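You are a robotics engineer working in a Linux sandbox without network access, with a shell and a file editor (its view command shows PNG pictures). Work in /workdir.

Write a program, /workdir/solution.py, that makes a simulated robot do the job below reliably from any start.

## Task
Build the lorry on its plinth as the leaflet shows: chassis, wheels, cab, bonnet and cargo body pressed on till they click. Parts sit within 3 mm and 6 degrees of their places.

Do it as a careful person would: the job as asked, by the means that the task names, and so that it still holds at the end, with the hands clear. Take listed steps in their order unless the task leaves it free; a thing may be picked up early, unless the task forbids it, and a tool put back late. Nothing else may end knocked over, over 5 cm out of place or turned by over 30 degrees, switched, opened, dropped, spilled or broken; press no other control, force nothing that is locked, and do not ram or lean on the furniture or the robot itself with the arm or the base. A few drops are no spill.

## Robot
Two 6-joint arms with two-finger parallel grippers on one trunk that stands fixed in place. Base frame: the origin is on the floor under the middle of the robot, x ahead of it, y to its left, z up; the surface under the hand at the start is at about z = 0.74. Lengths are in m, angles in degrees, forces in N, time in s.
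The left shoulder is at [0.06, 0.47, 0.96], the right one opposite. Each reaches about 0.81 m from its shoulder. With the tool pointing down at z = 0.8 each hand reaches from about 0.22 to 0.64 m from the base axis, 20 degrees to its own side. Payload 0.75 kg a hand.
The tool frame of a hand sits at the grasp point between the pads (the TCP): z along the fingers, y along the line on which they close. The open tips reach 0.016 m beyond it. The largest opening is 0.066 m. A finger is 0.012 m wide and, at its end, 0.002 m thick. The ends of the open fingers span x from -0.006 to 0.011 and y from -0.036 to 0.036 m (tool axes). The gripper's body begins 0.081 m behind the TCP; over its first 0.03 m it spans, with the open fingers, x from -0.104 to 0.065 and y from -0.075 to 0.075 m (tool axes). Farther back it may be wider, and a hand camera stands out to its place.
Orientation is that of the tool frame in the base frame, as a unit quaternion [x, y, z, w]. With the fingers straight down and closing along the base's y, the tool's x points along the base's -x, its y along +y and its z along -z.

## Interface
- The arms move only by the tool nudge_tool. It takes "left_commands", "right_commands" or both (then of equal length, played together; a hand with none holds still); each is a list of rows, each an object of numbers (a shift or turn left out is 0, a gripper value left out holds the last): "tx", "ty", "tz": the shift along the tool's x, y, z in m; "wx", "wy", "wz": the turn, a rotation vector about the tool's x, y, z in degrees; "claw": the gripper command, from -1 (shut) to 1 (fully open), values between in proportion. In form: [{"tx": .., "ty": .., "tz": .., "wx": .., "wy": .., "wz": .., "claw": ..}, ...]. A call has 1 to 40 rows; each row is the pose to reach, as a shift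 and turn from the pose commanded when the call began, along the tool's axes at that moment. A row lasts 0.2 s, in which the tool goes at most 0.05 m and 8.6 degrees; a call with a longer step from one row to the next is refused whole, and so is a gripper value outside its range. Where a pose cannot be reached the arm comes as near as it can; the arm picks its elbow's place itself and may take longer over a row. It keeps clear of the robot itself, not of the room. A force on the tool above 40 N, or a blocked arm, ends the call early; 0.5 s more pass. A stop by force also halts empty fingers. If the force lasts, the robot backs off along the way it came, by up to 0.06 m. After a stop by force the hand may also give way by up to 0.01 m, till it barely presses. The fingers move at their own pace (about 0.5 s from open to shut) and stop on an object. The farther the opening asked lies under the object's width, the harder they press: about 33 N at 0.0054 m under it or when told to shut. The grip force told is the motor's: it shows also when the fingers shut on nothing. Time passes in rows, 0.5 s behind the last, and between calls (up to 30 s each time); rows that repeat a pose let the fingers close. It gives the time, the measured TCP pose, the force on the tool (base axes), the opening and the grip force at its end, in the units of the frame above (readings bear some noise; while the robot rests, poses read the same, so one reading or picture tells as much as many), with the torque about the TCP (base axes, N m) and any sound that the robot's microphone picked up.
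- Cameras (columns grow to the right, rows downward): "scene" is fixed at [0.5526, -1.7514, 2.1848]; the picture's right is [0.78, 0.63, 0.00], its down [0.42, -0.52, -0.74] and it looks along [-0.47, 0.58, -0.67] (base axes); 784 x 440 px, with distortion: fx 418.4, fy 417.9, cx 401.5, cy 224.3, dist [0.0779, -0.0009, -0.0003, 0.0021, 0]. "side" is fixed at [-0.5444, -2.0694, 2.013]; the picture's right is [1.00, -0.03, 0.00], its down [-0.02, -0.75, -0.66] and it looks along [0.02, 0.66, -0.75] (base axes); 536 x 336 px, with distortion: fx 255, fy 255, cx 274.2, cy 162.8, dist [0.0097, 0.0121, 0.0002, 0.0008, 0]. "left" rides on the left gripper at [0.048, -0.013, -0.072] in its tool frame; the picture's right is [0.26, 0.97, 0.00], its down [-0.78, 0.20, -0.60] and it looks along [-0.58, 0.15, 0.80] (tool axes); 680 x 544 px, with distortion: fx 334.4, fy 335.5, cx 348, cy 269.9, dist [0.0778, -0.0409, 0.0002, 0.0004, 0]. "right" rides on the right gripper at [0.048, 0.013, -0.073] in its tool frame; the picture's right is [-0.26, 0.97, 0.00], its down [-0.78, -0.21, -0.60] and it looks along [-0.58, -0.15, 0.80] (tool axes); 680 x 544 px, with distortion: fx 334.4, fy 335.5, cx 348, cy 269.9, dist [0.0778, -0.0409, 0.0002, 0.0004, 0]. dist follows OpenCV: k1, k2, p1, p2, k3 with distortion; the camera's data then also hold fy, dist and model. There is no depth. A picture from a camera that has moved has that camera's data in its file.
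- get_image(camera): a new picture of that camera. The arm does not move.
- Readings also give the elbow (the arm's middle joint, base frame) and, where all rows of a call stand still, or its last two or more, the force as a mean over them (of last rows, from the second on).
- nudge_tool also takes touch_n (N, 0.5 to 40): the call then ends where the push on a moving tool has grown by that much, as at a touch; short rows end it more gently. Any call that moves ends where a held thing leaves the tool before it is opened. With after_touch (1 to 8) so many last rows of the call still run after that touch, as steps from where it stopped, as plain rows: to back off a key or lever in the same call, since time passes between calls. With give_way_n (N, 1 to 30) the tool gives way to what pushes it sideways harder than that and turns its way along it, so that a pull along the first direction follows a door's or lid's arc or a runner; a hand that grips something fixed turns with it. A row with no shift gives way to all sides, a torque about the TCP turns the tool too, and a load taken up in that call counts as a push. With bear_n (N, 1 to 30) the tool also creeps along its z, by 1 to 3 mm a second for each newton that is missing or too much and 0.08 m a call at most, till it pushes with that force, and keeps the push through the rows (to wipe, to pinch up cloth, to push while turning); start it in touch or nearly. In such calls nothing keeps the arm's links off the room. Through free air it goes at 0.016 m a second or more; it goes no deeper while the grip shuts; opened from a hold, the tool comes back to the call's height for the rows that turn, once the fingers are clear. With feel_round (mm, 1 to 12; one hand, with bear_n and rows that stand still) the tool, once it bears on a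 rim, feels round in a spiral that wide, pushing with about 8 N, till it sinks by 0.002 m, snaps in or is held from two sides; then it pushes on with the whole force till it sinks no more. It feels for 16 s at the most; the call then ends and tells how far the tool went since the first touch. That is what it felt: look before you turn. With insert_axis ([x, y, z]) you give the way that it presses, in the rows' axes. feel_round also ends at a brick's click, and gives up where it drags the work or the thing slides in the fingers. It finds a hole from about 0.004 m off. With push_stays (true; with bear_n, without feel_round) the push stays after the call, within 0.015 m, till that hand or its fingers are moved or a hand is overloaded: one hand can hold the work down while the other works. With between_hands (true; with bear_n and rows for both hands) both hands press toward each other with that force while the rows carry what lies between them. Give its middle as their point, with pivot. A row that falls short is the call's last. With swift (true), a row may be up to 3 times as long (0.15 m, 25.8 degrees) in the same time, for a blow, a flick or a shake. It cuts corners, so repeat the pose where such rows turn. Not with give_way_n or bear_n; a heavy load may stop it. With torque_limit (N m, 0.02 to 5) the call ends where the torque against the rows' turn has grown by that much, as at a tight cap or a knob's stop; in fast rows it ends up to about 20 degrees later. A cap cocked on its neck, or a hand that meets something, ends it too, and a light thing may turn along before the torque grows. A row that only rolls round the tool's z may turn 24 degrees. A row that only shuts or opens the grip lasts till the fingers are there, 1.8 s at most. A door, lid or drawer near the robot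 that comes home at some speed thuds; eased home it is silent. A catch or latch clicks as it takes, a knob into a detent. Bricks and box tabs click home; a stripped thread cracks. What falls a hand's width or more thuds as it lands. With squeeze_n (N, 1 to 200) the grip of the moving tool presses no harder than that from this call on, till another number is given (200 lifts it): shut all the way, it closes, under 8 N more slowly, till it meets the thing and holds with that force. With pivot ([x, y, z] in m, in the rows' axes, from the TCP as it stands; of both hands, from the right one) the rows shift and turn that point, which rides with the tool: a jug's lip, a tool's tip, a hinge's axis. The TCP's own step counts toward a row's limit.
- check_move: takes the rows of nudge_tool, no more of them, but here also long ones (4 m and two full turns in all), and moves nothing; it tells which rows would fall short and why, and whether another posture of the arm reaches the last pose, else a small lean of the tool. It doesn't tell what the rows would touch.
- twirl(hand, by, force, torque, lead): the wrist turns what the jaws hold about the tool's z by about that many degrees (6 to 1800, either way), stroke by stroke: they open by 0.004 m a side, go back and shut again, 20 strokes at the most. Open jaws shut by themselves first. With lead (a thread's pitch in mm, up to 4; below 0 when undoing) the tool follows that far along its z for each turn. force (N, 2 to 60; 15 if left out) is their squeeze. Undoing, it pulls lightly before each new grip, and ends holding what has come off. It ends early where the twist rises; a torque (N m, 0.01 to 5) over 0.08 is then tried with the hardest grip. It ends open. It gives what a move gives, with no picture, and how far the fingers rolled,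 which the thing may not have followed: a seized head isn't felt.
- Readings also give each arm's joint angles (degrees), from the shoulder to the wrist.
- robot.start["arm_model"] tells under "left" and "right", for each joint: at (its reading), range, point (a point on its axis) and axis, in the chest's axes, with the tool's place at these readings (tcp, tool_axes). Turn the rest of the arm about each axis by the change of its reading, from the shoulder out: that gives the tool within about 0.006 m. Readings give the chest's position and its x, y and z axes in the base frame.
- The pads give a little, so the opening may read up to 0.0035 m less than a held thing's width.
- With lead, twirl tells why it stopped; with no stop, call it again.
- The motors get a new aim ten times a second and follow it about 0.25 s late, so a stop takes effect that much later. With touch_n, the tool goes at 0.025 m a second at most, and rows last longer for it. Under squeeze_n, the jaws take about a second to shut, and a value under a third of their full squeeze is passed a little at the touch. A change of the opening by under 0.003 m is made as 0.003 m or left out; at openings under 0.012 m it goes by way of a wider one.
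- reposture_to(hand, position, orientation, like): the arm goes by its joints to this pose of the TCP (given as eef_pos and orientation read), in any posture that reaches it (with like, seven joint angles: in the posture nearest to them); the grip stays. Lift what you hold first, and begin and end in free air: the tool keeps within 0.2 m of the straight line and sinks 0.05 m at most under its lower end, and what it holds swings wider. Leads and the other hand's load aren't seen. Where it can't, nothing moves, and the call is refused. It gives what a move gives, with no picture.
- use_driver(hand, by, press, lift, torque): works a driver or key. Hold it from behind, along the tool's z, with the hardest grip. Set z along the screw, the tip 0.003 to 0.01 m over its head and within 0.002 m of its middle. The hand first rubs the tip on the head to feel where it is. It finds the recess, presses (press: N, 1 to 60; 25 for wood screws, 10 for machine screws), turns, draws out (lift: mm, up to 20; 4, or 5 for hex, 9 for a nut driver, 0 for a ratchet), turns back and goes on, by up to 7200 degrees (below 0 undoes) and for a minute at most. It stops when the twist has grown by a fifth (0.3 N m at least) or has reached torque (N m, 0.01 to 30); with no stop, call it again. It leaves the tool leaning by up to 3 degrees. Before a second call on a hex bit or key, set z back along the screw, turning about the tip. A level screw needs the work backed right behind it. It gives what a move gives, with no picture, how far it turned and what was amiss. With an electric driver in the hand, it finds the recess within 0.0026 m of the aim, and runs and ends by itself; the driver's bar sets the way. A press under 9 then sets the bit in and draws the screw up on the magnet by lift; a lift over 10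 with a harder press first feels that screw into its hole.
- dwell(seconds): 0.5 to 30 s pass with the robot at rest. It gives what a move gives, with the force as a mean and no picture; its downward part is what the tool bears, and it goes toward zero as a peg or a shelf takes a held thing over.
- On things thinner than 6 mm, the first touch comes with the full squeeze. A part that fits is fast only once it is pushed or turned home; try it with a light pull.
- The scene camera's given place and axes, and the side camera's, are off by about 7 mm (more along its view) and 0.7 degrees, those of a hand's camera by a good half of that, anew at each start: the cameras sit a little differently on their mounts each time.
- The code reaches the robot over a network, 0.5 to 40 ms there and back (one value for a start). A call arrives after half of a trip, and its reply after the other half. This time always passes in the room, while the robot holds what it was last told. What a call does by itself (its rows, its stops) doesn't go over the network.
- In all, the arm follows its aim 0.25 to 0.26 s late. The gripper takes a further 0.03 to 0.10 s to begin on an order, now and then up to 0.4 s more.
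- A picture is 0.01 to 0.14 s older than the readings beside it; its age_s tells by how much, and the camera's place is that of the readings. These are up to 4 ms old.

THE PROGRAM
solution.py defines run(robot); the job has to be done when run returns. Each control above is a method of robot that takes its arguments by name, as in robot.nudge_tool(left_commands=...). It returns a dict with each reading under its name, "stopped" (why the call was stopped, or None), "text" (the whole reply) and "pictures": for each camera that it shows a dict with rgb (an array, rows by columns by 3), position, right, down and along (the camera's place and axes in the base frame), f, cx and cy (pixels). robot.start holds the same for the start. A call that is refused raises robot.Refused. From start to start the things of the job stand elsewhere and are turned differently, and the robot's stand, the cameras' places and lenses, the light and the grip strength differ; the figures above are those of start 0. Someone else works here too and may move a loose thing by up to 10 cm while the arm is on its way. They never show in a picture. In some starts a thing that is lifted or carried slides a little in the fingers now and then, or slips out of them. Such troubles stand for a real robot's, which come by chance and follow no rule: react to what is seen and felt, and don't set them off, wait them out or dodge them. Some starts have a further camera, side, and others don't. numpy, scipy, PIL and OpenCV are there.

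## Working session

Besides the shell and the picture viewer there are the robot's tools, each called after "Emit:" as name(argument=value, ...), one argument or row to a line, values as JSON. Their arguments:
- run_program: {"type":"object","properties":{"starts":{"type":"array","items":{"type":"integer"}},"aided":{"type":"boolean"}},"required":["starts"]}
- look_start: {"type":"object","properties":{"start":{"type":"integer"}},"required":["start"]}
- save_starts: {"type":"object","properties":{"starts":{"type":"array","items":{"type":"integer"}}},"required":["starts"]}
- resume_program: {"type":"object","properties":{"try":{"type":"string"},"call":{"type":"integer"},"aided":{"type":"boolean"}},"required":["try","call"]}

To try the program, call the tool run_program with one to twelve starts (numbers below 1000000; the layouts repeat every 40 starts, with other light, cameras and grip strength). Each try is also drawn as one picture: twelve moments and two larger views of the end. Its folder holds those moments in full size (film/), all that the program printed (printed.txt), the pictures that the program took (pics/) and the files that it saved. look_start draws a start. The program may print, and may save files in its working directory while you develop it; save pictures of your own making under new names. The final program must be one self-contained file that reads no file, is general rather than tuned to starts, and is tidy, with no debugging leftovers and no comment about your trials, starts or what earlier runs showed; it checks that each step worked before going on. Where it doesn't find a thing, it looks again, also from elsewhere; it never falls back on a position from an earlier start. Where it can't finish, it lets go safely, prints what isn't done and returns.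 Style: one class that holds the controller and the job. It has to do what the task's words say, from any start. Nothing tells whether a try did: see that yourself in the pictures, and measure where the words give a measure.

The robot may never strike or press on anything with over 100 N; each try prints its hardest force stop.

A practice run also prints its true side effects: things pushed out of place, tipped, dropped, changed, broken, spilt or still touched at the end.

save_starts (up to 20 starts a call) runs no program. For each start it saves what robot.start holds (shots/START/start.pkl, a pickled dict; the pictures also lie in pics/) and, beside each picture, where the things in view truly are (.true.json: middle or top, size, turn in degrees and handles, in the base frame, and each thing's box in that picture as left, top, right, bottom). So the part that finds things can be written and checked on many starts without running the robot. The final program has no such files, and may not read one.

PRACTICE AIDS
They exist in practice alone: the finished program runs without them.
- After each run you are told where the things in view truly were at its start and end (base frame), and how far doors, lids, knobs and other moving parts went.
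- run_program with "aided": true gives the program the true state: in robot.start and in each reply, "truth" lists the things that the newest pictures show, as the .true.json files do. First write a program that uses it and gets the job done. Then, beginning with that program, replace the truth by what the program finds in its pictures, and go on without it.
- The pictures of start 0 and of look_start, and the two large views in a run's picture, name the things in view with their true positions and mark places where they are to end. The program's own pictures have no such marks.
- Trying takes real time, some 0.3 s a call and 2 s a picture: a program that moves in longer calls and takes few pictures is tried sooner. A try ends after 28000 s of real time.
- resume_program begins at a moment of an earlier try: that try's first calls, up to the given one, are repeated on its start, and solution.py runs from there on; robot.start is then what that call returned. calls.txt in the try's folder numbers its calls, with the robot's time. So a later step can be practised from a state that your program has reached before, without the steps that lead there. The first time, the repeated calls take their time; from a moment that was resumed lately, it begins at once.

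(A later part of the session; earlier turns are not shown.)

```bash
cd /workdir && cat src/i_job.py
```

```text
    # ------------------------------------------------------------ pressing and sliding

    def touch(self, arm, T, normal):
        """Brings the shut fingertips to just before a surface, where T would touch it."""
        self.open_to(arm, 0)
        self.travel(arm, self.joints(arm, pose(normal * 0.006 + Z * LIFT) @ T))
        before = self.where(self.plinth)
        self.observe(arm)
        T = self.where(self.plinth) @ inverse(before) @ T
        self.settle(arm, pose(normal * 0.005) @ T, 0.001)
        self.observe(arm)
        self.settle(arm, pose(normal * 0.001) @ T, 0.001)

    def withdraw(self, arm, normal):
        self.relax(arm)
        self.follow(arm, self.line(arm, pose(normal * 0.005) @ self.tool(arm)), 0.3, learn=False)
        self.follow(arm, self.line(arm, pose(Z * LIFT) @ self.tool(arm)), 0.4)

    def poke(self, arms, points, normal, forces):
        """Presses with the fingertips on the handiest of some (point, cost) pairs; returns the arm, still pressing."""
        options = [(cost + extra, T, arm) for arm in arms for point, extra in points
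                   for cost, T in [self.fingertip_pose(arm, point, normal)]]
        cost, T, arm = min(options, key=lambda option: option[0])
        if not np.isfinite(cost):
            raise Setback('no way to press')
        if len(arms) > 1:
            self.park(self.other(arm))
        self.park(arm) if arm.adrift else None
        self.touch(arm, T, normal)
        self.push(arm, -normal, TIP_CORNERS.mean(0), forces)
        return arm

    def brace(self, arm, index):
        """Holds the plinth down opposite a wheel, so that pressing the wheel on does not slide it."""
        wheel = STEPS[index][1][0] / 1000
        points = [(apply(self.plinth.T, (x, -0.058 * np.sign(STEPS[index][1][1]), 0.0117)), 12 * abs(x - wheel))
                  for x in (-0.055, -0.025, 0.005, 0.04)]
        self.poke([arm], points, Z, BRACE_FORCES)

    def riders(self, slab):
        """A slab with all that stands on it."""
        loose = [part for part in self.parts if part.found and part.parent is None]
        return [slab] + [part for part in self.parts if part.parent is slab] + [
            part for part in loose if (np.abs(apply(inverse(slab.T), self.middle(part))[:2]) < slab.form.high[:2]).all()]

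    def slides_freely(self, slab, goal):
        rim = slab.form.points[(slab.form.solid == 0) & (slab.form.points[:, 2] < 0.001) & (slab.form.lottery < 0.2)]
        way = np.array([slab.T @ step(gap(slab.T, goal) * share) for share in np.linspace(0, 1, 6)])
        gaps = clearance([self.platform] + self.items(self.riders(slab)), way, rim + Z * 0.005, 0.0, 0.008)
        return gaps.min() > gaps[0] - 0.003

    def shove(self, slab, goal):
        """Slides the plinth or a mat to a pose, held by its edges between the fingertips of both hands."""
        for arm in self.arms:
            self.park(arm)
        riders, start, half = self.riders(slab), slab.T, slab.form.highs[0]
        normals = [start[:3, 1] * arm.side for arm in self.arms]
        options = [[self.fingertip_pose(arm, apply(start, (x, half[1] * arm.side, half[2] * 0.58)), normal, riders,
                                        goal @ inverse(start)) for arm, normal in zip(self.arms, normals)] + [(x * x / half[1], None)]
                   for x in (0.03, 0, -0.03, -0.06, -0.1, -0.14)]
        holds = min(options, key=lambda option: sum(cost for cost, _ in option))
        if not np.isfinite(sum(cost for cost, _ in holds)):
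            raise Setback('no way to take hold of the ' + slab.kind)
        holds = [inverse(start) @ T for _, T in holds[:2]]
        for arm, hold, normal in zip(self.arms, holds, normals):
            self.touch(arm, slab.T @ hold, normal)
        start, motion = slab.T, gap(slab.T, goal)
        drag = unit(goal[:3, 3] - start[:3, 3]) * half[2] * 450
        way = start @ np.array([step(motion * share) for share in np.linspace(0, 1, int(np.linalg.norm(motion[:3]) / 0.005) + 4)])
        for poses, squeeze, pull in ((way[:1], 0.4, 0), (way[:1], 1, 0), (way[1:], 1, 1), (way[-1:], 0, 0)):
            self.drive([(arm, self.track(arm, self.joints(arm, poses @ hold), 9, drag * pull - normal * SQUEEZE * squeeze)[0])
                        for arm, hold, normal in zip(self.arms, holds, normals)])
        for body in riders:
            if body.parent is None:
                body.T = goal @ inverse(start) @ body.T
                self.doubt(body, (8, 8, 0.1 if body is slab else 1), (0.02, 0.02, 3))
        for arm, normal in zip(self.arms, normals):
            self.withdraw(arm, normal)
        for arm in self.arms:
            self.park(arm)
        self.find_slab(slab, riders)

    def find_slab(self, slab, riders=()):
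        """Finds the plinth or a mat again after it has moved, and takes the loose things on it along."""
        arm = self.left if slab.T[1, 3] > 0 else self.right
        arm = self.other(arm) if self.other(arm).held else arm
        start, loose = slab.T, [body for body in riders[1:] if body.parent is None]
        for body in loose:
            body.hidden = True
        for k, (along, turned) in enumerate(SPOT_VIEWS[:2]):
            self.face(arm, slab.T[:3, 3], np.array(along) * [1, arm.side, 1], 0.36, turned)
            if k == 0:
                self.doubt(slab, (15, 15, 0.1), (0.02, 0.02, 5))
            self.observe(arm, WIDEST_FIT if k == 0 else WIDE_FIT)
        for body in loose:
            body.T, body.hidden = slab.T @ inverse(start) @ body.T, False
            self.doubt(body, (2, 2, 1), (1, 1, 3))
        self.park(arm)

    # ------------------------------------------------------------ handling parts

    def goal(self, index):
        """A part's place on the plinth, reckoned from the part that carries it."""
        nominal = [pose(np.array(place) / 1000, turn(X, angle)) for _, place, angle, _ in STEPS]
        carrier = 15 if index > 15 else CARRIERS.get(STEPS[index][0], 0)
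        return self.parts[carrier].T @ inverse(nominal[carrier]) @ nominal[index] if index else nominal[0]

    def misfit(self, index):
        """How far a part is from its place: sideways, in height and in degrees."""
        body = self.parts[index]
        goal, middle = self.plinth.T @ self.goal(index), pose(centre(body.form))
        errors = np.array([gap(goal @ twin @ middle, self.where(body) @ middle) for twin in body.form.grasps.twins])
        errors[:, 5] *= body.kind not in ROUND
        error = errors[np.linalg.norm(errors[:, 3:], axis=1).argmin()]
        return np.linalg.norm(error[:2]), error[2], np.degrees(np.linalg.norm(error[3:]))

    def widest(self, arm, body, T, width, play):
        """The widest opening, up to some play, with which the fingers clear all but a part on their way to T."""
        q = self.joints(arm, T @ pose(np.outer([0, 0.012, 0.025, HOVER], -Z)))
        for share in (1, 0.7, 0.5, 0.35, 0.2):
            opening = opening_for(width, play * share)
            if self.room(arm, q, opening, self.obstacles([body] * (share < 0.6))).min() > 0.002 * share:
                break
        return opening

    def pick(self, body, grasp, lift):
        arm, body.T = grasp.arm, body.T @ grasp.start

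        def target(back):
            return self.where(body) @ grasp.tool @ pose(-Z * back)

        self.open_to(arm, self.widest(arm, body, target(0), grasp.width, 0.012))
        self.travel(arm, self.joints(arm, target(HOVER)))
        self.doubt(body, (3, 3, 1), (2, 2, 4))
        for back, schedule in ((0.02, WIDE_FIT), (0, FINE_FIT), (0, FINE_FIT)):
            expected = self.middle(body)
            self.observe(arm, schedule)
            if body.score < 0.3 or np.linalg.norm(self.middle(body) - expected) > 0.012:
                body.found = body.sure = False
                raise Setback('the ' + body.kind + ' is not where it was')
            self.settle(arm, target(back), 0.0015)
        self.open_to(arm, 0)
        if abs(arm.width - grasp.width + 0.0012) > min(0.004, 0.55 * grasp.width):
            body.sure = False
            self.open_to(arm, opening_for(grasp.width, 0.004))
            raise Setback('the fingers missed the ' + body.kind)
        self.attach(body, arm)
        arm.grip = grasp.width
        body.T = inverse(grasp.tool @ inverse(step(gap(inverse(body.T), grasp.tool) * [1, 0, 1, 0, 1, 0])))
        self.follow(arm, self.line(arm, pose(lift) @ self.tool(arm)), 0.4)

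    def holding(self, arm):
        return arm.width > max(arm.grip - 0.006, 0.3 * arm.grip)

    def inspect(self, arm):
        """Looks how the part sits in the hand now."""
        for schedule in (WIDE_FIT, WIDEST_FIT):
            self.doubt(arm.held, (3, 0.4, 3), (1.5, 6, 1.5))
            self.observe(arm, schedule)
            if arm.held.score > 0.4:
                break
        if not self.holding(arm):
            raise Setback('the ' + arm.held.kind + ' has slipped out')

    def let_go(self, arm, parent):
        body = arm.held
        opening = self.widest(arm, body, self.tool(arm), arm.grip, 0.006)
        self.attach(body, parent)
        self.open_to(arm, opening)
        self.follow(arm, self.line(arm, self.tool(arm) @ pose(-Z * HOVER)), 0.4)
        self.doubt(body, 1.5, 2)
        self.observe(arm)

    def lower(self, arm, goal, up, depth, slack):
        """Lowers the held part by a depth into the pose that goal() gives, feeling for the way where it catches."""
        body = arm.held

        def target(level):
            return pose(up * level) @ goal() @ inverse(body.T)

        def height():
            return (self.middle(body) - apply(goal(), centre(body.form))) @ up

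        self.travel(arm, self.joints(arm, target(depth + 0.015)))
        for _ in range(3):
            self.inspect(arm)
            q = self.joints(arm, np.array([target(level) for level in (0, depth / 2, depth + 0.0025)]))
            if joint_room(q).min() < -3 or self.room(arm, q, arm.width, self.obstacles([body])).min() < -0.001:
                raise Setback('the ' + body.kind + ' sits badly in the fingers')
            for _ in range(2):
                self.settle(arm, target(depth + 0.0025), 0.0005)
                self.observe(arm)
            self.note('before', gap(goal(), self.where(body)))
            level, feels = depth + 0.0025, 2 * (depth > 0)
            while level > slack:
                level = max(level - 0.0065, slack - 0.001)
                self.follow(arm, self.line(arm, target(level)), 0.12, learn=False)
                if height() > max(level, slack) + 0.0025:
                    self.note('caught', gap(goal(), self.where(body)))
                    if not feels:
                        break
                    axis = (-up @ self.tool(arm)[:3, :3]).round(4).tolist()
                    self.play([(arm, [arm.command] * 2)], bear_n=6, insert_axis=axis, feel_round=3)
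                    self.note('felt', gap(goal(), self.where(body)))
                    level, feels = height(), feels - 1
            if depth and 0.0008 < height() - slack < 0.003:
                self.push(arm, -up, apply(body.T, centre(body.form)), (4, 7))
                self.relax(arm)
            self.shake(body, (1, 0.2, 1), (1, 2, 1))
            self.observe(arm)
            self.note('down', gap(goal(), self.where(body)))
            if height() < slack + 0.002:
                return
            self.follow(arm, self.line(arm, pose(up * (depth + 0.008 - height())) @ self.tool(arm)), 0.2, learn=False)
        raise Setback('the ' + body.kind + ' does not go down')

    def set_down(self, arm, stop):
        body = arm.held
        self.lower(arm, lambda: stop, Z, 0.0, 0.0)
        self.let_go(arm, None)
        body.sure = body.score > 0.4

    def set_aside(self, arm):
        """Puts the held part on the table in whatever way its present grasp allows."""
        body = arm.held
        stops = (self.stops(body)[:, None] @ body.form.grasps.twins).reshape(-1, 4, 4)
        tools = stops @ inverse(body.T)
        costs = self.awkwardness(arm, tools, Z * LIFT) - stops[:, 2, 2]
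        for k in np.argsort(costs)[:min(np.isfinite(costs).sum(), 60)]:
            q = self.joints(arm, tools[k] @ pose(np.outer([0, 0.02, HOVER], -Z)))
            if self.room(arm, q, opening_for(arm.grip, 0.002), self.obstacles([body])).min() > 0.001:
                return self.set_down(arm, stops[k])
        raise Setback('no place to put the ' + body.kind)

    # ------------------------------------------------------------ the job

    def press_home(self, index, holder=None):
        """Presses a part on till it clicks: in the grip of the arm that holds it, or else with a fingertip."""
        body, up = self.parts[index], (self.plinth.T @ self.goal(index))[:3, 2]
        arms, helper = self.arms, None
        if body.kind == 'wheel':
            arms = [holder or (self.left if up[1] > 0 else self.right)]
            helper = self.other(arms[0])
            self.brace(helper, index)
        if holder:
            self.push(holder, -up, body.T[:3, 3], CLICK_FORCES[:-2])
            body.clicked = self.clicked
            self.relax(holder)
            self.shake(body, (2, 0.2, 2), (1, 2, 1))
            self.shake(self.plinth, (1, 1, 0), (0, 0, 0.5))
            self.observe(holder)
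            self.let_go(holder, self.plinth)
        if not body.clicked:
            point = apply(self.where(body), np.array(CLICKS[index]) / 1000)
            arm = self.poke(arms, [(point, 0)], up, CLICK_FORCES)
            body.clicked = self.clicked
            self.withdraw(arm, up)
            self.shake(body, 1, 1)
            self.shake(self.plinth, (1, 1, 0), (0, 0, 0.5))
            self.observe(arm)
        if helper:
            self.withdraw(helper, Z)
            self.park(helper)

    def insert(self, index, grasp):
        arm, body = grasp.arm, self.parts[index]
        up = (self.plinth.T @ self.goal(index))[:3, 2]
        slack = 0.0 if index not in CLICKS else 0.003 if body.kind == 'wheel' else 0.002
        self.lower(arm, lambda: self.plinth.T @ self.goal(index) @ grasp.end, up, STEPS[index][3] / 1000, slack)
        if index in CLICKS and np.linalg.norm(apply(inverse(body.T), PINCH_POINT)[:2]) < 0.012:
            self.press_home(index, arm)
        else:
            self.let_go(arm, self.plinth)

    def seated(self, index, slack=0.0):
        aside, height, angle = self.misfit(index)
        return self.parts[index].score > 0.3 and aside < 0.0022 and abs(height) < 0.002 + slack and angle < 4.5

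    def confirm(self, index):
        """Checks a part that was let go at its place, from more sides if it looks wrong, and gets its click."""
        body = self.parts[index]
        slack = 0.003 * (index in CLICKS and not body.clicked)
        if not self.seated(index, slack):
            self.doubt(body, 3, 5)
            self.look_round(self.middle(body), 0.2)
        if slack and self.seated(index, slack):
            self.press_home(index)
            slack = 0.0 if body.clicked else -0.001
        self.note(f'result {np.round(self.misfit(index), 4)} score {body.score:.2f} click {body.clicked}')
        if not self.seated(index, slack):
            body.found = body.sure = body.score > 0.35
            raise Setback('the ' + body.kind + ' is not seated')
        body.T, body.fitted = self.goal(index), True
        self.doubt(body, 0.4, (0.3, 0.3, 0.6))

    def end_ratings(self, index):
        goal = self.plinth.T @ self.goal(index)
        return self.both_ratings(self.parts[index], goal, goal[:3, 2] * (STEPS[index][3] / 1000 + 0.015), DROP_PLAY)

    def better_station(self, index, starts, ends):
        """Where to slide the plinth if a part's place is awkward to reach; None if it had best stay."""
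        body, here = self.parts[index], self.plinth.T

        def cost(ratings):
            alone = min((rating.costs + body.form.grasps.costs).min() for rating in ratings)
            return alone if alone < AWKWARD else min(self.best_grasp(body, starts, ratings).cost - 2, alone + 2)

        best = cost(ends) - 1, None
        if best[0] < AWKWARD - 1:
            return None
        x = max(self.table[1][0, 3] - (0.14 if self.parts[8].fitted else 0.08), 0.35)
        for aside, yaw in [(aside, yaw) for aside in (0, -0.02, 0.02) for yaw in (0, -8, 8)]:
            station = pose((x, (self.mats[0].T[1, 3] + self.mats[1].T[1, 3]) / 2 + aside, TABLE), turn(Z, yaw))
            if self.slides_freely(self.plinth, station):
                self.plinth.T = station
                option = cost(self.end_ratings(index)) + 20 * abs(aside) + 0.04 * abs(yaw), station
                self.plinth.T, best = here, option if option[0] < best[0] else best
        return best[1]

    def draw_mat(self, parts):
        """Draws the right mat nearer if one of these parts lies on it out of reach."""
        mat = self.mats[1]

        def reach(body, shift):
            grasps = body.form.grasps
            tools = pose(shift) @ body.T @ grasps.twins @ grasps.tools[:, None]
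            return min((self.awkwardness(arm, tools, Z * LIFT).min(1) + grasps.costs).min() for arm in self.arms)

        parts = [body for body in self.riders(mat)[1:] if any(body is part for part in parts)]
        for shift in np.outer([0, 0.04, 0.06, 0.08], -X):
            parts = [body for body in parts if reach(body, shift) > AWKWARD - 1]
            if not parts:
                break
        goal = pose(shift) @ mat.T
        if shift.any() and goal[0, 3] > mat.home[0, 3] - 0.1 and self.slides_freely(mat, goal):
            self.shove(mat, goal)

    def fit(self, index):
        """One go at a step: it ends with the part fitted, or lying better for the next go."""
        body = self.parts[index]
        if not body.sure:
            self.locate(body)
        lift = Z * LIFT
        if self.misfit(index)[0] < 0.008:
            lift = (self.plinth.T @ self.goal(index))[:3, 2] * (STEPS[index][3] / 1000 + 0.015)
        starts, ends = self.both_ratings(body, self.where(body), lift, PICK_PLAY), self.end_ratings(index)
        station = self.better_station(index, starts, ends)
        if station is not None:
            self.note('station', gap(self.plinth.T, station))
            return self.shove(self.plinth, station)
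        grasp = self.plan(body, starts, ends)
        self.note(f'plan {grasp.arm.name} {grasp.cost:.1f} regrasp {grasp.stop is not None}', gap(np.eye(4), grasp.tool))
        if not np.isfinite(grasp.cost):
            body.sure = False
            self.draw_mat([body])
            raise Setback('no way to grasp the ' + body.kind)
        for arm in self.arms:
            if arm is not grasp.arm or arm.adrift:
                self.park(arm)
        alike = np.linalg.norm(body.form.grasps.tools - grasp.tool, axis=(1, 2)) < 0.45
        body.shunned, body.clicked = body.shunned + 0.7 * alike, False
        self.pick(body, grasp, lift)
        if grasp.stop is not None:
            return self.set_down(grasp.arm, grasp.stop @ grasp.end)
        self.insert(index, grasp)
        self.confirm(index)

    def recover(self):
        """After a setback: frees the hands, puts down what they hold and takes them out of the way."""
        for arm in self.arms:
            if arm.held and not self.holding(arm):
                arm.held.found = arm.held.sure = False
                self.attach(arm.held, None)
            if np.abs(arm.q - PARK).max() > 4:
                self.relax(arm)
                self.back_off(arm)
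        for arm in sorted(self.arms, key=lambda arm: bool(arm.held)):
            self.park(arm)
            if arm.held:
                self.set_aside(arm)
                self.park(arm)

    def persist(self, action, done, goes):
        """Repeats an action, recovering from its setbacks, until it is done or the goes are used up."""
        trouble = None
        for _ in range(goes):
            if done():
                break
            try:
                if trouble:
                    self.recover()
                trouble = None
                action()
            except (Setback, ValueError, self.robot.Refused) as setback:
                trouble = setback
                self.setback(setback)
        return done()

    def at_home(self, slab):
        error = gap(slab.home, slab.T)
        return np.linalg.norm(error[:3]) < 0.025 and abs(error[5]) < np.radians(12)

    def build(self):
        self.find_parts(self.survey())
        slabs = [self.plinth, self.mats[1]]
        for slab in slabs:
            slab.home = slab.T
        self.draw_mat(self.parts)
        for index, body in enumerate(self.parts):
            self.tag = f'{index} {body.kind}'
            if not self.persist(lambda: self.fit(index), lambda: body.fitted, 6):
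                print('Not done: step', index, body.kind)
                break
        self.tag = 'end'
        for slab in slabs:
            self.persist(lambda: self.shove(slab, slab.home), lambda: self.at_home(slab), 3)
        for arm in self.arms:
            self.park(arm)
```

```bash
cd /workdir && cat src/b_parts.py src/c_see.py
```

```text
# ---------------------------------------------------------------- the kit (millimetres; x to the lorry's rear, z up)

# Log brightness and two log colour ratios of each paint, and how much light and shade spread them.
PALETTE = dict(
    mat=(4.5, -0.33, -0.02, 0.45, 0.07, 0.08), wood=(5.1, 0.10, -0.31, 0.35, 0.06, 0.08),
    slate=(4.8, -0.04, 0.03, 0.4, 0.06, 0.07), brass=(4.2, 0.21, -1.05, 0.6, 0.12, 0.35),
    steel=(5.1, -0.02, -0.05, 0.6, 0.08, 0.1), black=(4.25, -0.045, 0.0, 0.45, 0.07, 0.08),
    hole=(3.5, -0.08, -0.06, 0.45, 0.15, 0.25), tan=(4.95, 0.16, -0.51, 0.45, 0.07, 0.1),
    floor=(4.35, 0.21, -0.56, 0.45, 0.07, 0.12), glass=(4.8, -0.2, 0.13, 0.45, 0.07, 0.12),
    red=(4.6, 0.83, -0.5, 0.45, 0.2, 0.16), grey=(5.0, -0.07, 0.02, 0.4, 0.06, 0.07),
    iron=(4.55, -0.08, 0.01, 0.45, 0.07, 0.08), leather=(4.3, 0.37, -0.46, 0.45, 0.1, 0.12),
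    olive=(4.35, -0.085, -0.42, 0.45, 0.06, 0.12), blue=(4.5, -0.47, 0.68, 0.5, 0.12, 0.16),
    cream=(5.35, 0.02, -0.14, 0.35, 0.06, 0.08), amber=(4.85, 0.42, -0.73, 0.45, 0.2, 0.28),
    stand=(4.45, 0.16, -0.52, 0.5, 0.08, 0.13), tyre=(3.95, -0.02, -0.01, 0.45, 0.07, 0.08),
    grille=(4.0, -0.05, -0.18, 0.55, 0.14, 0.2), finger=(3.8, 0.0, -0.02, 0.5, 0.07, 0.09))
PAINTS = list(PALETTE)
TONES, SPREADS = np.array(list(PALETTE.values()), np.float32).reshape(-1, 2, 3).transpose(1, 0, 2)


def span(half, middle=0.0):
    return middle - half, middle + half


def peg(at, radius, low, high, paint):
    return [rod('z', at, radius, low, high - 1.5, paint), rod('z', at, radius, high - 1.5, high, paint, radius - 0.8)]


def hole(at, radius, level):
    return rod('z', at, radius, level - 0.02, level + 0.02, 'hole')


def bevelled(a, b, top, bottom=0.01):
    """The outline of a rectangle with its upper and lower corners cut."""
    return [(a[0] + bottom, b[0]), (a[1] - bottom, b[0]), (a[1], b[0] + bottom), (a[1], b[1] - top),
            (a[1] - top, b[1]), (a[0] + top, b[1]), (a[0], b[1] - top), (a[0], b[0] + bottom)]


def mat_solids(side):
    """A parts mat with its wheel cradles and, on the right, the slotted holders."""
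    solids = [prism('z', bevelled(span(165), span(165), 4.7, 4.7), 0, 8, 'mat')]
    for offset in (-1, 1):
        solids += [box(span(21, x), span(1.9, 128.2 * side + 11.7 * offset), (8, 25.4), 'stand') for x in CRADLES]
        solids += [box(span(2.8, x + 5.8 * offset), span(30, -18), (8, 16.7), 'stand') for x in HOLDERS if side < 0]
    return solids


def kit_solids():
    kit = {}
    kit['plinth'] = [box(span(155), span(72), (0, 11.7), 'slate')]
    for x, radius in ((-34.8, 4.7), (40.4, 3.3)):
        kit['plinth'] += [rod('z', (x, 0), 10.7, 11.7, 16.3, 'brass', 8), rod('z', (x, 0), 7.9, 16.3, 48, 'brass')]
        kit['plinth'] += peg((x, 0), radius, 48, 57, 'steel')
    kit['chassis'] = [box((-138.4, 144), span(19.9), (14.2, 24), 'black'),
                      box((-144, -138.4), span(43.7), (14.8, 22.8), 'black'), hole((-33, 0), 5.2, 24), hole((42, 0), 3.7, 24)]
    for x in (-98.1, 87.4):
        kit['chassis'] += [prism('y', bevelled(span(7, x), span(7, 7.6), 3.5, 3.5), -30.3, 30.3, 'black'),
                           rod('y', (x, 7.6), 3.3, -44.2, 44.2, 'steel')]
    for x, y, radius in ((-130.3, 12, 2.8), (-130.3, -12, 2.8), (-106.2, 0, 3.3), (-82.1, 0, 2.3), (-47.9, 0, 3.3),
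                         (-11.9, 0, 2.3), (13.1, 12, 2.8), (13.1, -12, 2.8), (62.1, 0, 3.3), (122.2, 0, 2.3)):
        kit['chassis'].append(rod('z', (x, y), radius, 24, 32, 'black', radius - 0.4))
    kit['wheel'] = [rod('z', (0, 0), 25.9, -6.6, 6.6, 'tyre'), rod('z', (0, 0), 15.2, 9, 9.15, 'tan'), hole((0, 0), 4, -9.1)]
    kit['wheel'] += mirrored([rod('z', (0, 0), 25.9, 6.6, 9.1, 'tyre', 23)], 'z')
    kit['radiator'] = [prism('x', bevelled(span(22), (0, 44.2), 6.1), -6.1, 6.1, 'tan'), rod('z', (0, 0), 2.9, 44, 46.8, 'steel'),
                       box(span(6.12), span(18), (6.6, 37.3), 'grille')]
    kit['engine'] = [box(span(21.9), span(12.9), (0, 24.1), 'iron'), box((-20.1, 7.8), span(9), (24.1, 30.3), 'red'),
                     rod('z', (15.3, 0), 6, 24.1, 35, 'black')]
    kit['cab'] = [box(span(29.9), span(45.9), (0, 8.8), 'tan'), box((-20.9, 26.6), span(43.1), (1, 8.9), 'floor'),
                  box((-30, -20.9), span(46), (0.1, 43.9), 'tan'), box((26.6, 30), span(46), (0.1, 72), 'tan'),
                  box((-27.7, -23.3), span(42.3), (43, 43.92), 'floor'), box((26.58, 30.02), span(22), (50.1, 64.1), 'black'),
                  hole((-18.8, 0), 3.4, 8.9), hole((17, 0), 2.5, 8.9), rod('z', (-11.8, -20.9), 2.4, 8.9, 18, 'black')]
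    kit['cab'] += mirrored([box(span(29), (43.1, 46.05), (0.1, 35.9), 'tan'), box((18.3, 29.9), (38.1, 45.9), (0.1, 71.9), 'tan'),
                            rod('z', (23.6, 40.1), 2.4, 71.9, 79, 'tan'), rod('z', (11.8, 14.8), 2, 8.9, 17.5, 'floor'),
                            rod('z', (11.8, 26.8), 2, 8.9, 17.5, 'floor')])
    kit['bonnet'] = [prism('x', bevelled(span(23.4), (43.7, 50), 6.2), -28.3, 35.3, 'tan')]
    kit['bonnet'] += mirrored([box((-28.3, 35.3), (20.4, 23.4), (0, 43.7), 'tan'), box((-28.2, 35.2), (17, 20.4), (6, 43.7), 'tan'),
                               rod('x', (40, 27.7), 5.2, -21.9, -15, 'black', 3), rod('x', (40, 27.7), 5, -22.2, -21.9, 'steel')])
    for (x0, z0), (x1, z1) in (((-35, 12.2), (-23, 22.2)), ((-23, 22.2), (19.1, 22.2)), ((19.1, 22.2), (35.2, 7.1))):
        kit['bonnet'] += mirrored([prism('y', [(x0, z0), (x1, z1), (x1, z1 - 2.5), (x0, z0 - 2.5)], 23.4, 52.1, 'black')])
    kit['steering'] = [rod('z', (0, 0), 7.4, 0, 3.2, 'black'), rod('z', (0, 0), 4.6, 3.2, 36, 'black')]
    for k in range(12):
        corners = [turn(Z, 30 * (k + j))[:2, 0] * radius for j, radius in ((0, 8), (0, 11.9), (1, 11.9), (1, 8))]
        kit['steering'].append(prism('z', corners, 36, 38.3, 'black'))
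    kit['seat'] = [box(span(12), span(12.7), (0, 9.7), 'black'), prism('y', bevelled(span(12), (9.7, 15.5), 2), -13, 13, 'leather'),
                   prism('y', bevelled((5.1, 12), (13, 44), 1.9), -12.2, 12.2, 'leather')]
    kit['windscreen'] = [box(span(2), span(42), (0, 38), 'tan')] + mirrored([box(span(2.02), (1.7, 37.9), (15, 35.1), 'glass')])
    kit['roof'] = [prism('x', [(-46, 0), (46, 0), (46, 8.2), (42.3, 11.6), (15.1, 13.6), (-15.1, 13.6), (-42.3, 11.6), (-46, 8.2)],
                         -29, 29, 'cream')] + [box((-28.2, -22.2), span(2.9, y), (12.6, 16), 'amber') for y in (-13, 0, 13)]
    kit['tank'] = [box(span(8.6), span(18.9), (0, 10), 'black'), prism('y', bevelled(span(9.9), (9.4, 31), 3.7, 3.7), -28, 28, 'grey')]
    kit['tank'] += mirrored([prism('y', bevelled(span(10.1), (9.2, 31.2), 3.8, 3.8), 15.5, 18.6, 'black')])
    kit['cargo'] = [box(span(60), span(49.9), (12.3, 15.9), 'olive'), box((-60.01, -56.1), span(50.01), (12.3, 48), 'olive'),
                    box(span(48), span(20), (0, 12.3), 'olive')] + peg((20, 0), 3.4, 15.9, 29.2, 'steel')
    kit['cargo'] += mirrored([box(span(59.9), (46.4, 50), (12.3, 40.1), 'olive'), box((49, 51.9), (42.2, 46.4), (15.9, 40), 'olive'),
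                              box((56.7, 59.8), (42.2, 46.4), (15.9, 40), 'olive')] + peg((-35, 22), 3.6, 15.9, 26.1, 'olive'))
    kit['drum'] = [rod('z', (0, 0), 14.2, 0, 42.4, 'blue'), hole((0, 0), 4, 0)]
    kit['tailgate'] = [box(span(2), span(46), (0, 26), 'olive')] + mirrored([box(span(2.02), (27.9, 38.2), (17.4, 23.4), 'red')])
    return kit


CRADLES, HOLDERS = (-118.1, -28), (98.3, 140.3)
ROUND = ('wheel', 'steering', 'drum')
REVERSIBLE = ('radiator', 'windscreen', 'tank', 'tailgate')
# The steps that end with a click, each with the point on its part where a fingertip can press it home.
CLICKS = {0: (3, 0, 24), 7: (0, 0, 8.9), 8: (3, 0, 50), 15: (0, 0, 15.9), **dict.fromkeys((1, 2, 3, 4), (0, 0, 9.1))}

# The leaflet's steps: part, its place on the plinth, its turn about x there, and the depth to which it engages.
STEPS = [('chassis', (-1.7, 0, 33.8), 0, 9),
         ('wheel', (-99.8, 39.8, 41.4), -90, 13.5), ('wheel', (85.7, 39.8, 41.4), -90, 13.5),
         ('wheel', (-99.8, -39.8, 41.4), 90, 13.5), ('wheel', (85.7, -39.8, 41.4), 90, 13.5),
         ('radiator', (-132, 0, 57.8), 0, 8), ('engine', (-95.9, 0, 57.8), 0, 8), ('cab', (-30.7, 0, 57.8), 0, 8),
         ('bonnet', (-96.8, 0, 51.8), 0, 50), ('steering', (-42.5, -20.9, 66.7), 0, 9),
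         ('seat', (-18.9, -20.8, 66.7), 0, 9), ('seat', (-18.9, 20.8, 66.7), 0, 9), ('windscreen', (-56.2, 0, 91.8), 0, 10),
         ('roof', (-30.2, 0, 129.8), 0, 7), ('tank', (11.4, 0, 57.8), 0, 8), ('cargo', (90.4, 0, 57.8), 0, 8),
         ('drum', (55.4, 22, 73.7), 0, 10), ('drum', (55.4, -22, 73.7), 0, 10), ('wheel', (110.4, 0, 82.8), 0, 13),
         ('tailgate', (144.7, 0, 73.7), 0, 24)]
CARRIERS = dict(steering=7, seat=7, windscreen=7, roof=7, drum=15, tailgate=15)
ON_RIGHT_MAT = (3, 4, 12, 13, 15, 16, 17, 18, 19)
FINDING_ORDER = (1, 2, 3, 4, 12, 19, 0, 7, 8, 15, 13, 18, 16, 17, 14, 6, 5, 10, 11, 9)
# The steps whose parts come in a cradle or holder: the place on the mat and the turn about x.
STANDS = {1: ((-118.1, 128.2, 34), -90), 2: ((-28, 128.2, 34), -90), 3: ((-118.1, -128.2, 34), 90),
          4: ((-28, -128.2, 34), 90), 12: ((140.3, -18, 8), 0), 19: ((98.3, -18, 8), 0)}

# Where each part can be pinched: the point between the fingertips, the closing axis, the width and a cost.
PINCHES = dict(
    chassis=[((x, 0, 18), Y, 39.8, abs(x + 4) / 20) for x in (-24, -4, 16)],
    wheel=[((0, 0, z), Y, 51.8, z / 4) for z in (0, 2)],
    radiator=[((0, 0, 30), X, 12.2, 0), ((0, 0, 28), Y, 44, 0.3)],
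    engine=[((0, 0, 15), Y, 25.8, 0), ((0, 0, 15), X, 43.8, 0.3)],
    cab=[((0, 0, 35), X, 60, 0), ((-25.5, 0, 34), X, 9.1, 0.6), ((28.3, 0, 62), X, 3.4, 1.5),
         ((0, 32, 34), X, 60, 2), ((0, -32, 34), X, 60, 2)]
    + [((x, y, z), Y, 3, 1.5) for x, z in ((-2, 28), (8, 30)) for y in (-44.5, 44.5)],
    bonnet=[((4, 0, 35), Y, 46.8, 0)],
    steering=[((0, 0, 35.5), Y, 23.5, 0), ((0, 0, 20), Y, 9.2, 1)],
    seat=[((7.5, 0, 38), Y, 24.4, 0), ((5.5, 0, 39), Y, 24.4, 0.4), ((0, 0, 9), Y, 26, 0.5), ((8.5, 0, 33), X, 6.9, 0.5), ((0, 0, 7), X, 24, 0.5)],
    windscreen=[((0, y, 29), X, 4, abs(y) / 40) for y in (-24, 0, 24)],
    roof=[((0, y, 6.5), X, 58, abs(y) / 30) for y in (-20, 0, 20)],
    tank=[((x, 0, 21), Y, 56, abs(x) / 10) for x in (-3, 0, 3)] + [((0, 0, 21), X, 19.8, 0)],
    cargo=[((-58, y, 37), X, 3.9, 0.2 + abs(y) / 40) for y in (-20, 0, 20)]
    + [((x, y, 29), Y, 3.6, abs(x) / 40) for x in (-25, 0, 25) for y in (-48.2, 48.2)],
    drum=[((0, 0, 30), Y, 28.4, 0), ((0, 0, 21), Y, 28.4, 0.3)],
    tailgate=[((0, y, 19), X, 4, abs(y) / 40) for y in (-20, 0, 20)])


# ---------------------------------------------------------------- pictures

def tones(rgb):
    """Log brightness and two log colour ratios."""
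    return np.log(np.asarray(rgb, np.float32) + 8) @ np.float32([[1 / 3, 1, -0.5], [1 / 3, -1, -0.5], [1 / 3, 0, 1]])


def develop(picture):
    """A picture freed of lens distortion, with its gradients and tones."""
    K = np.array([[picture['f'], 0, picture['cx']], [0, picture['fy'], picture['cy']], [0, 0, 1.0]])
    size = picture['rgb'].shape[1::-1]
    maps = cv2.initUndistortRectifyMap(K, np.array(picture['dist'], float), None, K, size, cv2.CV_32FC1)
    rgb = cv2.remap(picture['rgb'].astype(np.float32), *maps, cv2.INTER_CUBIC, borderMode=cv2.BORDER_REPLICATE)
    rgb = cv2.GaussianBlur(np.maximum(rgb, 0), (0, 0), 0.6)
    opponent = rgb @ np.float32([[1 / 3, 1.2, -0.5], [1 / 3, -1.2, -0.5], [1 / 3, 0, 1]])
    inside = (maps[0] > 3) & (maps[0] < size[0] - 4) & (maps[1] > 3) & (maps[1] < size[1] - 4)
    return Record(rgb=rgb, tones=tones(rgb), focal=K.diagonal()[:2], centre=K[:2, 2], size=size, usable=inside,
                  dx=cv2.Sobel(opponent, -1, 1, 0, scale=1 / 8), dy=cv2.Sobel(opponent, -1, 0, 1, scale=1 / 8),
                  cast=np.zeros(3, np.float32))


def pixels(view, points):
    """Where points given in the camera's axes show."""
    return points[..., :2] / np.maximum(points[..., 2:], 1e-4) * view.focal + view.centre


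def sight(view, uv):
    return unit(np.concatenate([(uv - view.centre) / view.focal, np.ones(uv.shape[:-1] + (1,))], -1))


def pixel_grid(low, high, pitch):
    return np.stack(np.meshgrid(*[np.arange(a, b, pitch, float) for a, b in zip(low, high)]), -1).reshape(-1, 2)


def usable(view, uv):
    u, v = np.clip(np.rint(uv[..., 0]), 0, view.size[0] - 1), np.clip(np.rint(uv[..., 1]), 0, view.size[1] - 1)
    return view.usable[v.astype(int), u.astype(int)]


def sample(image, uv):
    grid = uv.reshape(len(uv), -1, 2).astype(np.float32)
    return cv2.remap(image, grid, None, cv2.INTER_LINEAR, borderMode=cv2.BORDER_REPLICATE).reshape(uv.shape[:-1] + (-1,))


def outline(view, items, chosen, pitch=4.0):
    """Points on the visible edges of the chosen items, all posed in the camera's axes, and the paints beside them."""
    found = []
    for index in chosen:
        form, T = items[index]
        eye = form.points + T[:3, 3] @ T[:3, :3]
        facing = (form.faces @ eye[..., None])[..., 0] < 0
        sharp = (form.faces[:, 0] * form.faces[:, 1]).sum(1) < 0.88
        k = np.flatnonzero((facing[:, 0] != facing[:, 1]) | facing[:, 0] & sharp)
        points = apply(T, form.points[k])
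        uv = pixels(view, points)
        along = pixels(view, points + form.tangents[k] @ T[:3, :3].T * form.lengths[k, None]) - uv
        keep = (points[:, 2] > 0.02) & usable(view, uv) & (form.lottery[k] * pitch < np.linalg.norm(along, axis=1))
        found.append((np.full(keep.sum(), index), k[keep], points[keep], uv[keep], unit(along[keep, ::-1] * [1, -1])))
    item, k, points, uv, normal = map(np.concatenate, zip(*found))
    hit = cast(items, np.zeros(3), sight(view, np.concatenate([uv, uv - 1.4 * normal, uv + 1.4 * normal])))
    t, paint, facet = hit.t.reshape(3, -1), hit.paint.reshape(3, -1)[1:], hit.normal.reshape(3, -1, 3)[1:]
    distance = np.linalg.norm(points, axis=1)
    differs = (paint[0] != paint[1]) | ((facet[0] * facet[1]).sum(1) < 0.85) | (np.abs(t[1] - t[2]) > 0.008)
    own = hit.item.reshape(3, -1)[1:] == item
    keep = (t[0] > distance - 0.0004) & differs & own.any(0) & ~((t[1:] < distance - 0.004) & (~own | (t[1:] < distance - 0.03))).any(0)
    return Record(item=item[keep], index=k[keep], points=points[keep], uv=uv[keep], normal=normal[keep],
                  paint=paint.T[keep], own=own.T[keep])


def likeness(view, seen, paint):
    """How well tones seen fit a paint, from 0 to 1; paint -1 stands for anything."""
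    error = (seen - view.cast - TONES[paint]) / SPREADS[paint]
    return np.where(paint < 0, 0.5, (1 + (error * error).sum(-1) / 6) ** -3)


def edge_candidates(view, edges, reach):
    """For each edge point the best few picture edges along its normal: their offsets and merits."""
    offsets = np.arange(-reach - 1, reach + 1.1)
    normal, tangent = edges.normal[:, None], edges.normal[:, None, ::-1] * [1, -1]
    line = edges.uv[:, None] + offsets[:, None] * normal
    dx, dy = (sum(sample(g, line + s * tangent) for s in (-1.3, 0, 1.3)) / 3 for g in (view.dx, view.dy))
    across = np.linalg.norm(dx * normal[..., :1] + dy * normal[..., 1:], axis=2)
    along = np.linalg.norm(dx * tangent[..., :1] + dy * tangent[..., 1:], axis=2)
    before, here, after = across[:, :-2], across[:, 1:-1], across[:, 2:]
    where = offsets[1:-1] + 0.5 * (before - after) / np.minimum(before - 2 * here + after, -1e-6)
    line = line[:, 1:-1]
    merit = (here > before) * (here >= after) * usable(view, line) * here ** 2 / (here ** 2 + 5 + 12 * along[:, 1:-1] ** 2)
    for side in (0, 1):
        seen = sample(view.tones, line + (4 * side - 2) * normal)
        merit = merit * (0.15 + 0.85 * likeness(view, seen, edges.paint[:, side, None]))
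    best = np.argsort(-merit, axis=1)[:, :2 + reach // 4]
    return np.clip(np.take_along_axis(where, best, 1), -99, 99), np.take_along_axis(merit, best, 1)


def edge_rates(view, edges):
    """How far each edge point moves along its normal, in pixels, for a small motion in the camera's axes."""
    n, p = edges.normal * view.focal, edges.points
    pull = np.c_[n, -(n * p[:, :2]).sum(1) / p[:, 2]] / p[:, 2:]
    return np.c_[pull, np.cross(p, pull)]


def assign(offsets, merits, expected, blur):
    """Soft choice among the candidates: the offset to aim at and the trust in it."""
    weights = merits * np.exp(-0.5 * ((offsets - expected[:, None]) / np.reshape(blur, (-1, 1))) ** 2)
    total = weights.sum(1)
    return (weights * offsets).sum(1) / (total + 1e-12), total / (total + 0.08)


def plausibility(view, paint, strictness=1.0):
    """The log likelihood of a paint at every other pixel."""
    error = (view.tones[::2, ::2].reshape(-1, 3) - view.cast - TONES[paint]) / SPREADS[paint] * np.float32([1, strictness, strictness])
    return -3 * np.log1p((error * error).sum(-1) / 6)


def evidence(view, form):
    """For a shape's paints, maps of how much better they explain the picture than the known backdrop does."""
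    maps = np.zeros((len(PAINTS),) + view.usable[::2, ::2].shape, np.float32)
    for paint in set(form.paints):
        maps[paint] = (np.clip(plausibility(view, paint) - view.backdrop, -3, 2) * view.open).reshape(maps.shape[1:])
    return maps * view.usable[::2, ::2]


def support(view, maps, camera, form, middles, turns, count=None):
    """The evidence, in pixels, that a shape has its middle at each of many points with the given turns."""
    eyes = np.einsum('hi,hij->hj', camera[:3, 3] - middles, turns)
    aspect = (eyes @ DIRECTIONS.T).argmax(1)
    points = form.aspects.points[aspect, :count] @ np.float32(np.swapaxes(turns, 1, 2) @ camera[:3, :3])
    points += np.float32(apply(inverse(camera), middles))[:, None]
    u, v = (np.clip(points[..., k] / np.maximum(points[..., 2], 0.01) * np.float32(view.focal[k] / 2) + np.float32(view.centre[k] / 2 + 0.5),
                    0, maps.shape[2 - k] - 1).astype(int) for k in (0, 1))
    return maps[form.aspects.paints[aspect, :count], v, u].mean(1) * form.aspects.areas[aspect] * view.focal.prod() / (eyes ** 2).sum(1)


def coverage(view, maps, form, T):
    """The evidence, in pixels, for a shape posed in the camera's axes."""
    uv = pixels(view, apply(T, np.vstack(form.corners))) / 2
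    low, high = (np.clip(corner, 0, maps.shape[:0:-1]).astype(int) for corner in (uv.min(0), uv.max(0) + 1))
    pitch = 1 + int(max(high - low) / 100)
    grid = pixel_grid(low, high, pitch).astype(int)
    paint = cast([(form, T)], np.zeros(3), sight(view, 2 * grid)).paint
    return 4 * pitch ** 2 * maps[paint, grid[:, 1], grid[:, 0]][paint >= 0].sum()


def distinct(kind, size, middles, turns, count):
    """The indices of the first few poses that differ clearly from those before them."""
    axes = turns[:, :, 2] if kind in ROUND else turns.reshape(-1, 9) / np.sqrt(2)
    kept, left = [], np.arange(len(middles))
    while len(left) and len(kept) < count:
        kept.append(left[0])
        apart = np.linalg.norm(axes[left] - axes[left[0]], axis=1)
        if kind in REVERSIBLE:
            apart = np.minimum(apart, np.linalg.norm(axes[left] - axes[left[0]] * np.tile([-1, -1, 1], 3), axis=1))
        left = left[(apart > 0.6) | (np.linalg.norm(middles[left] - middles[left[0]], axis=1) > 0.015 + 0.15 * size)]
    return kept
```

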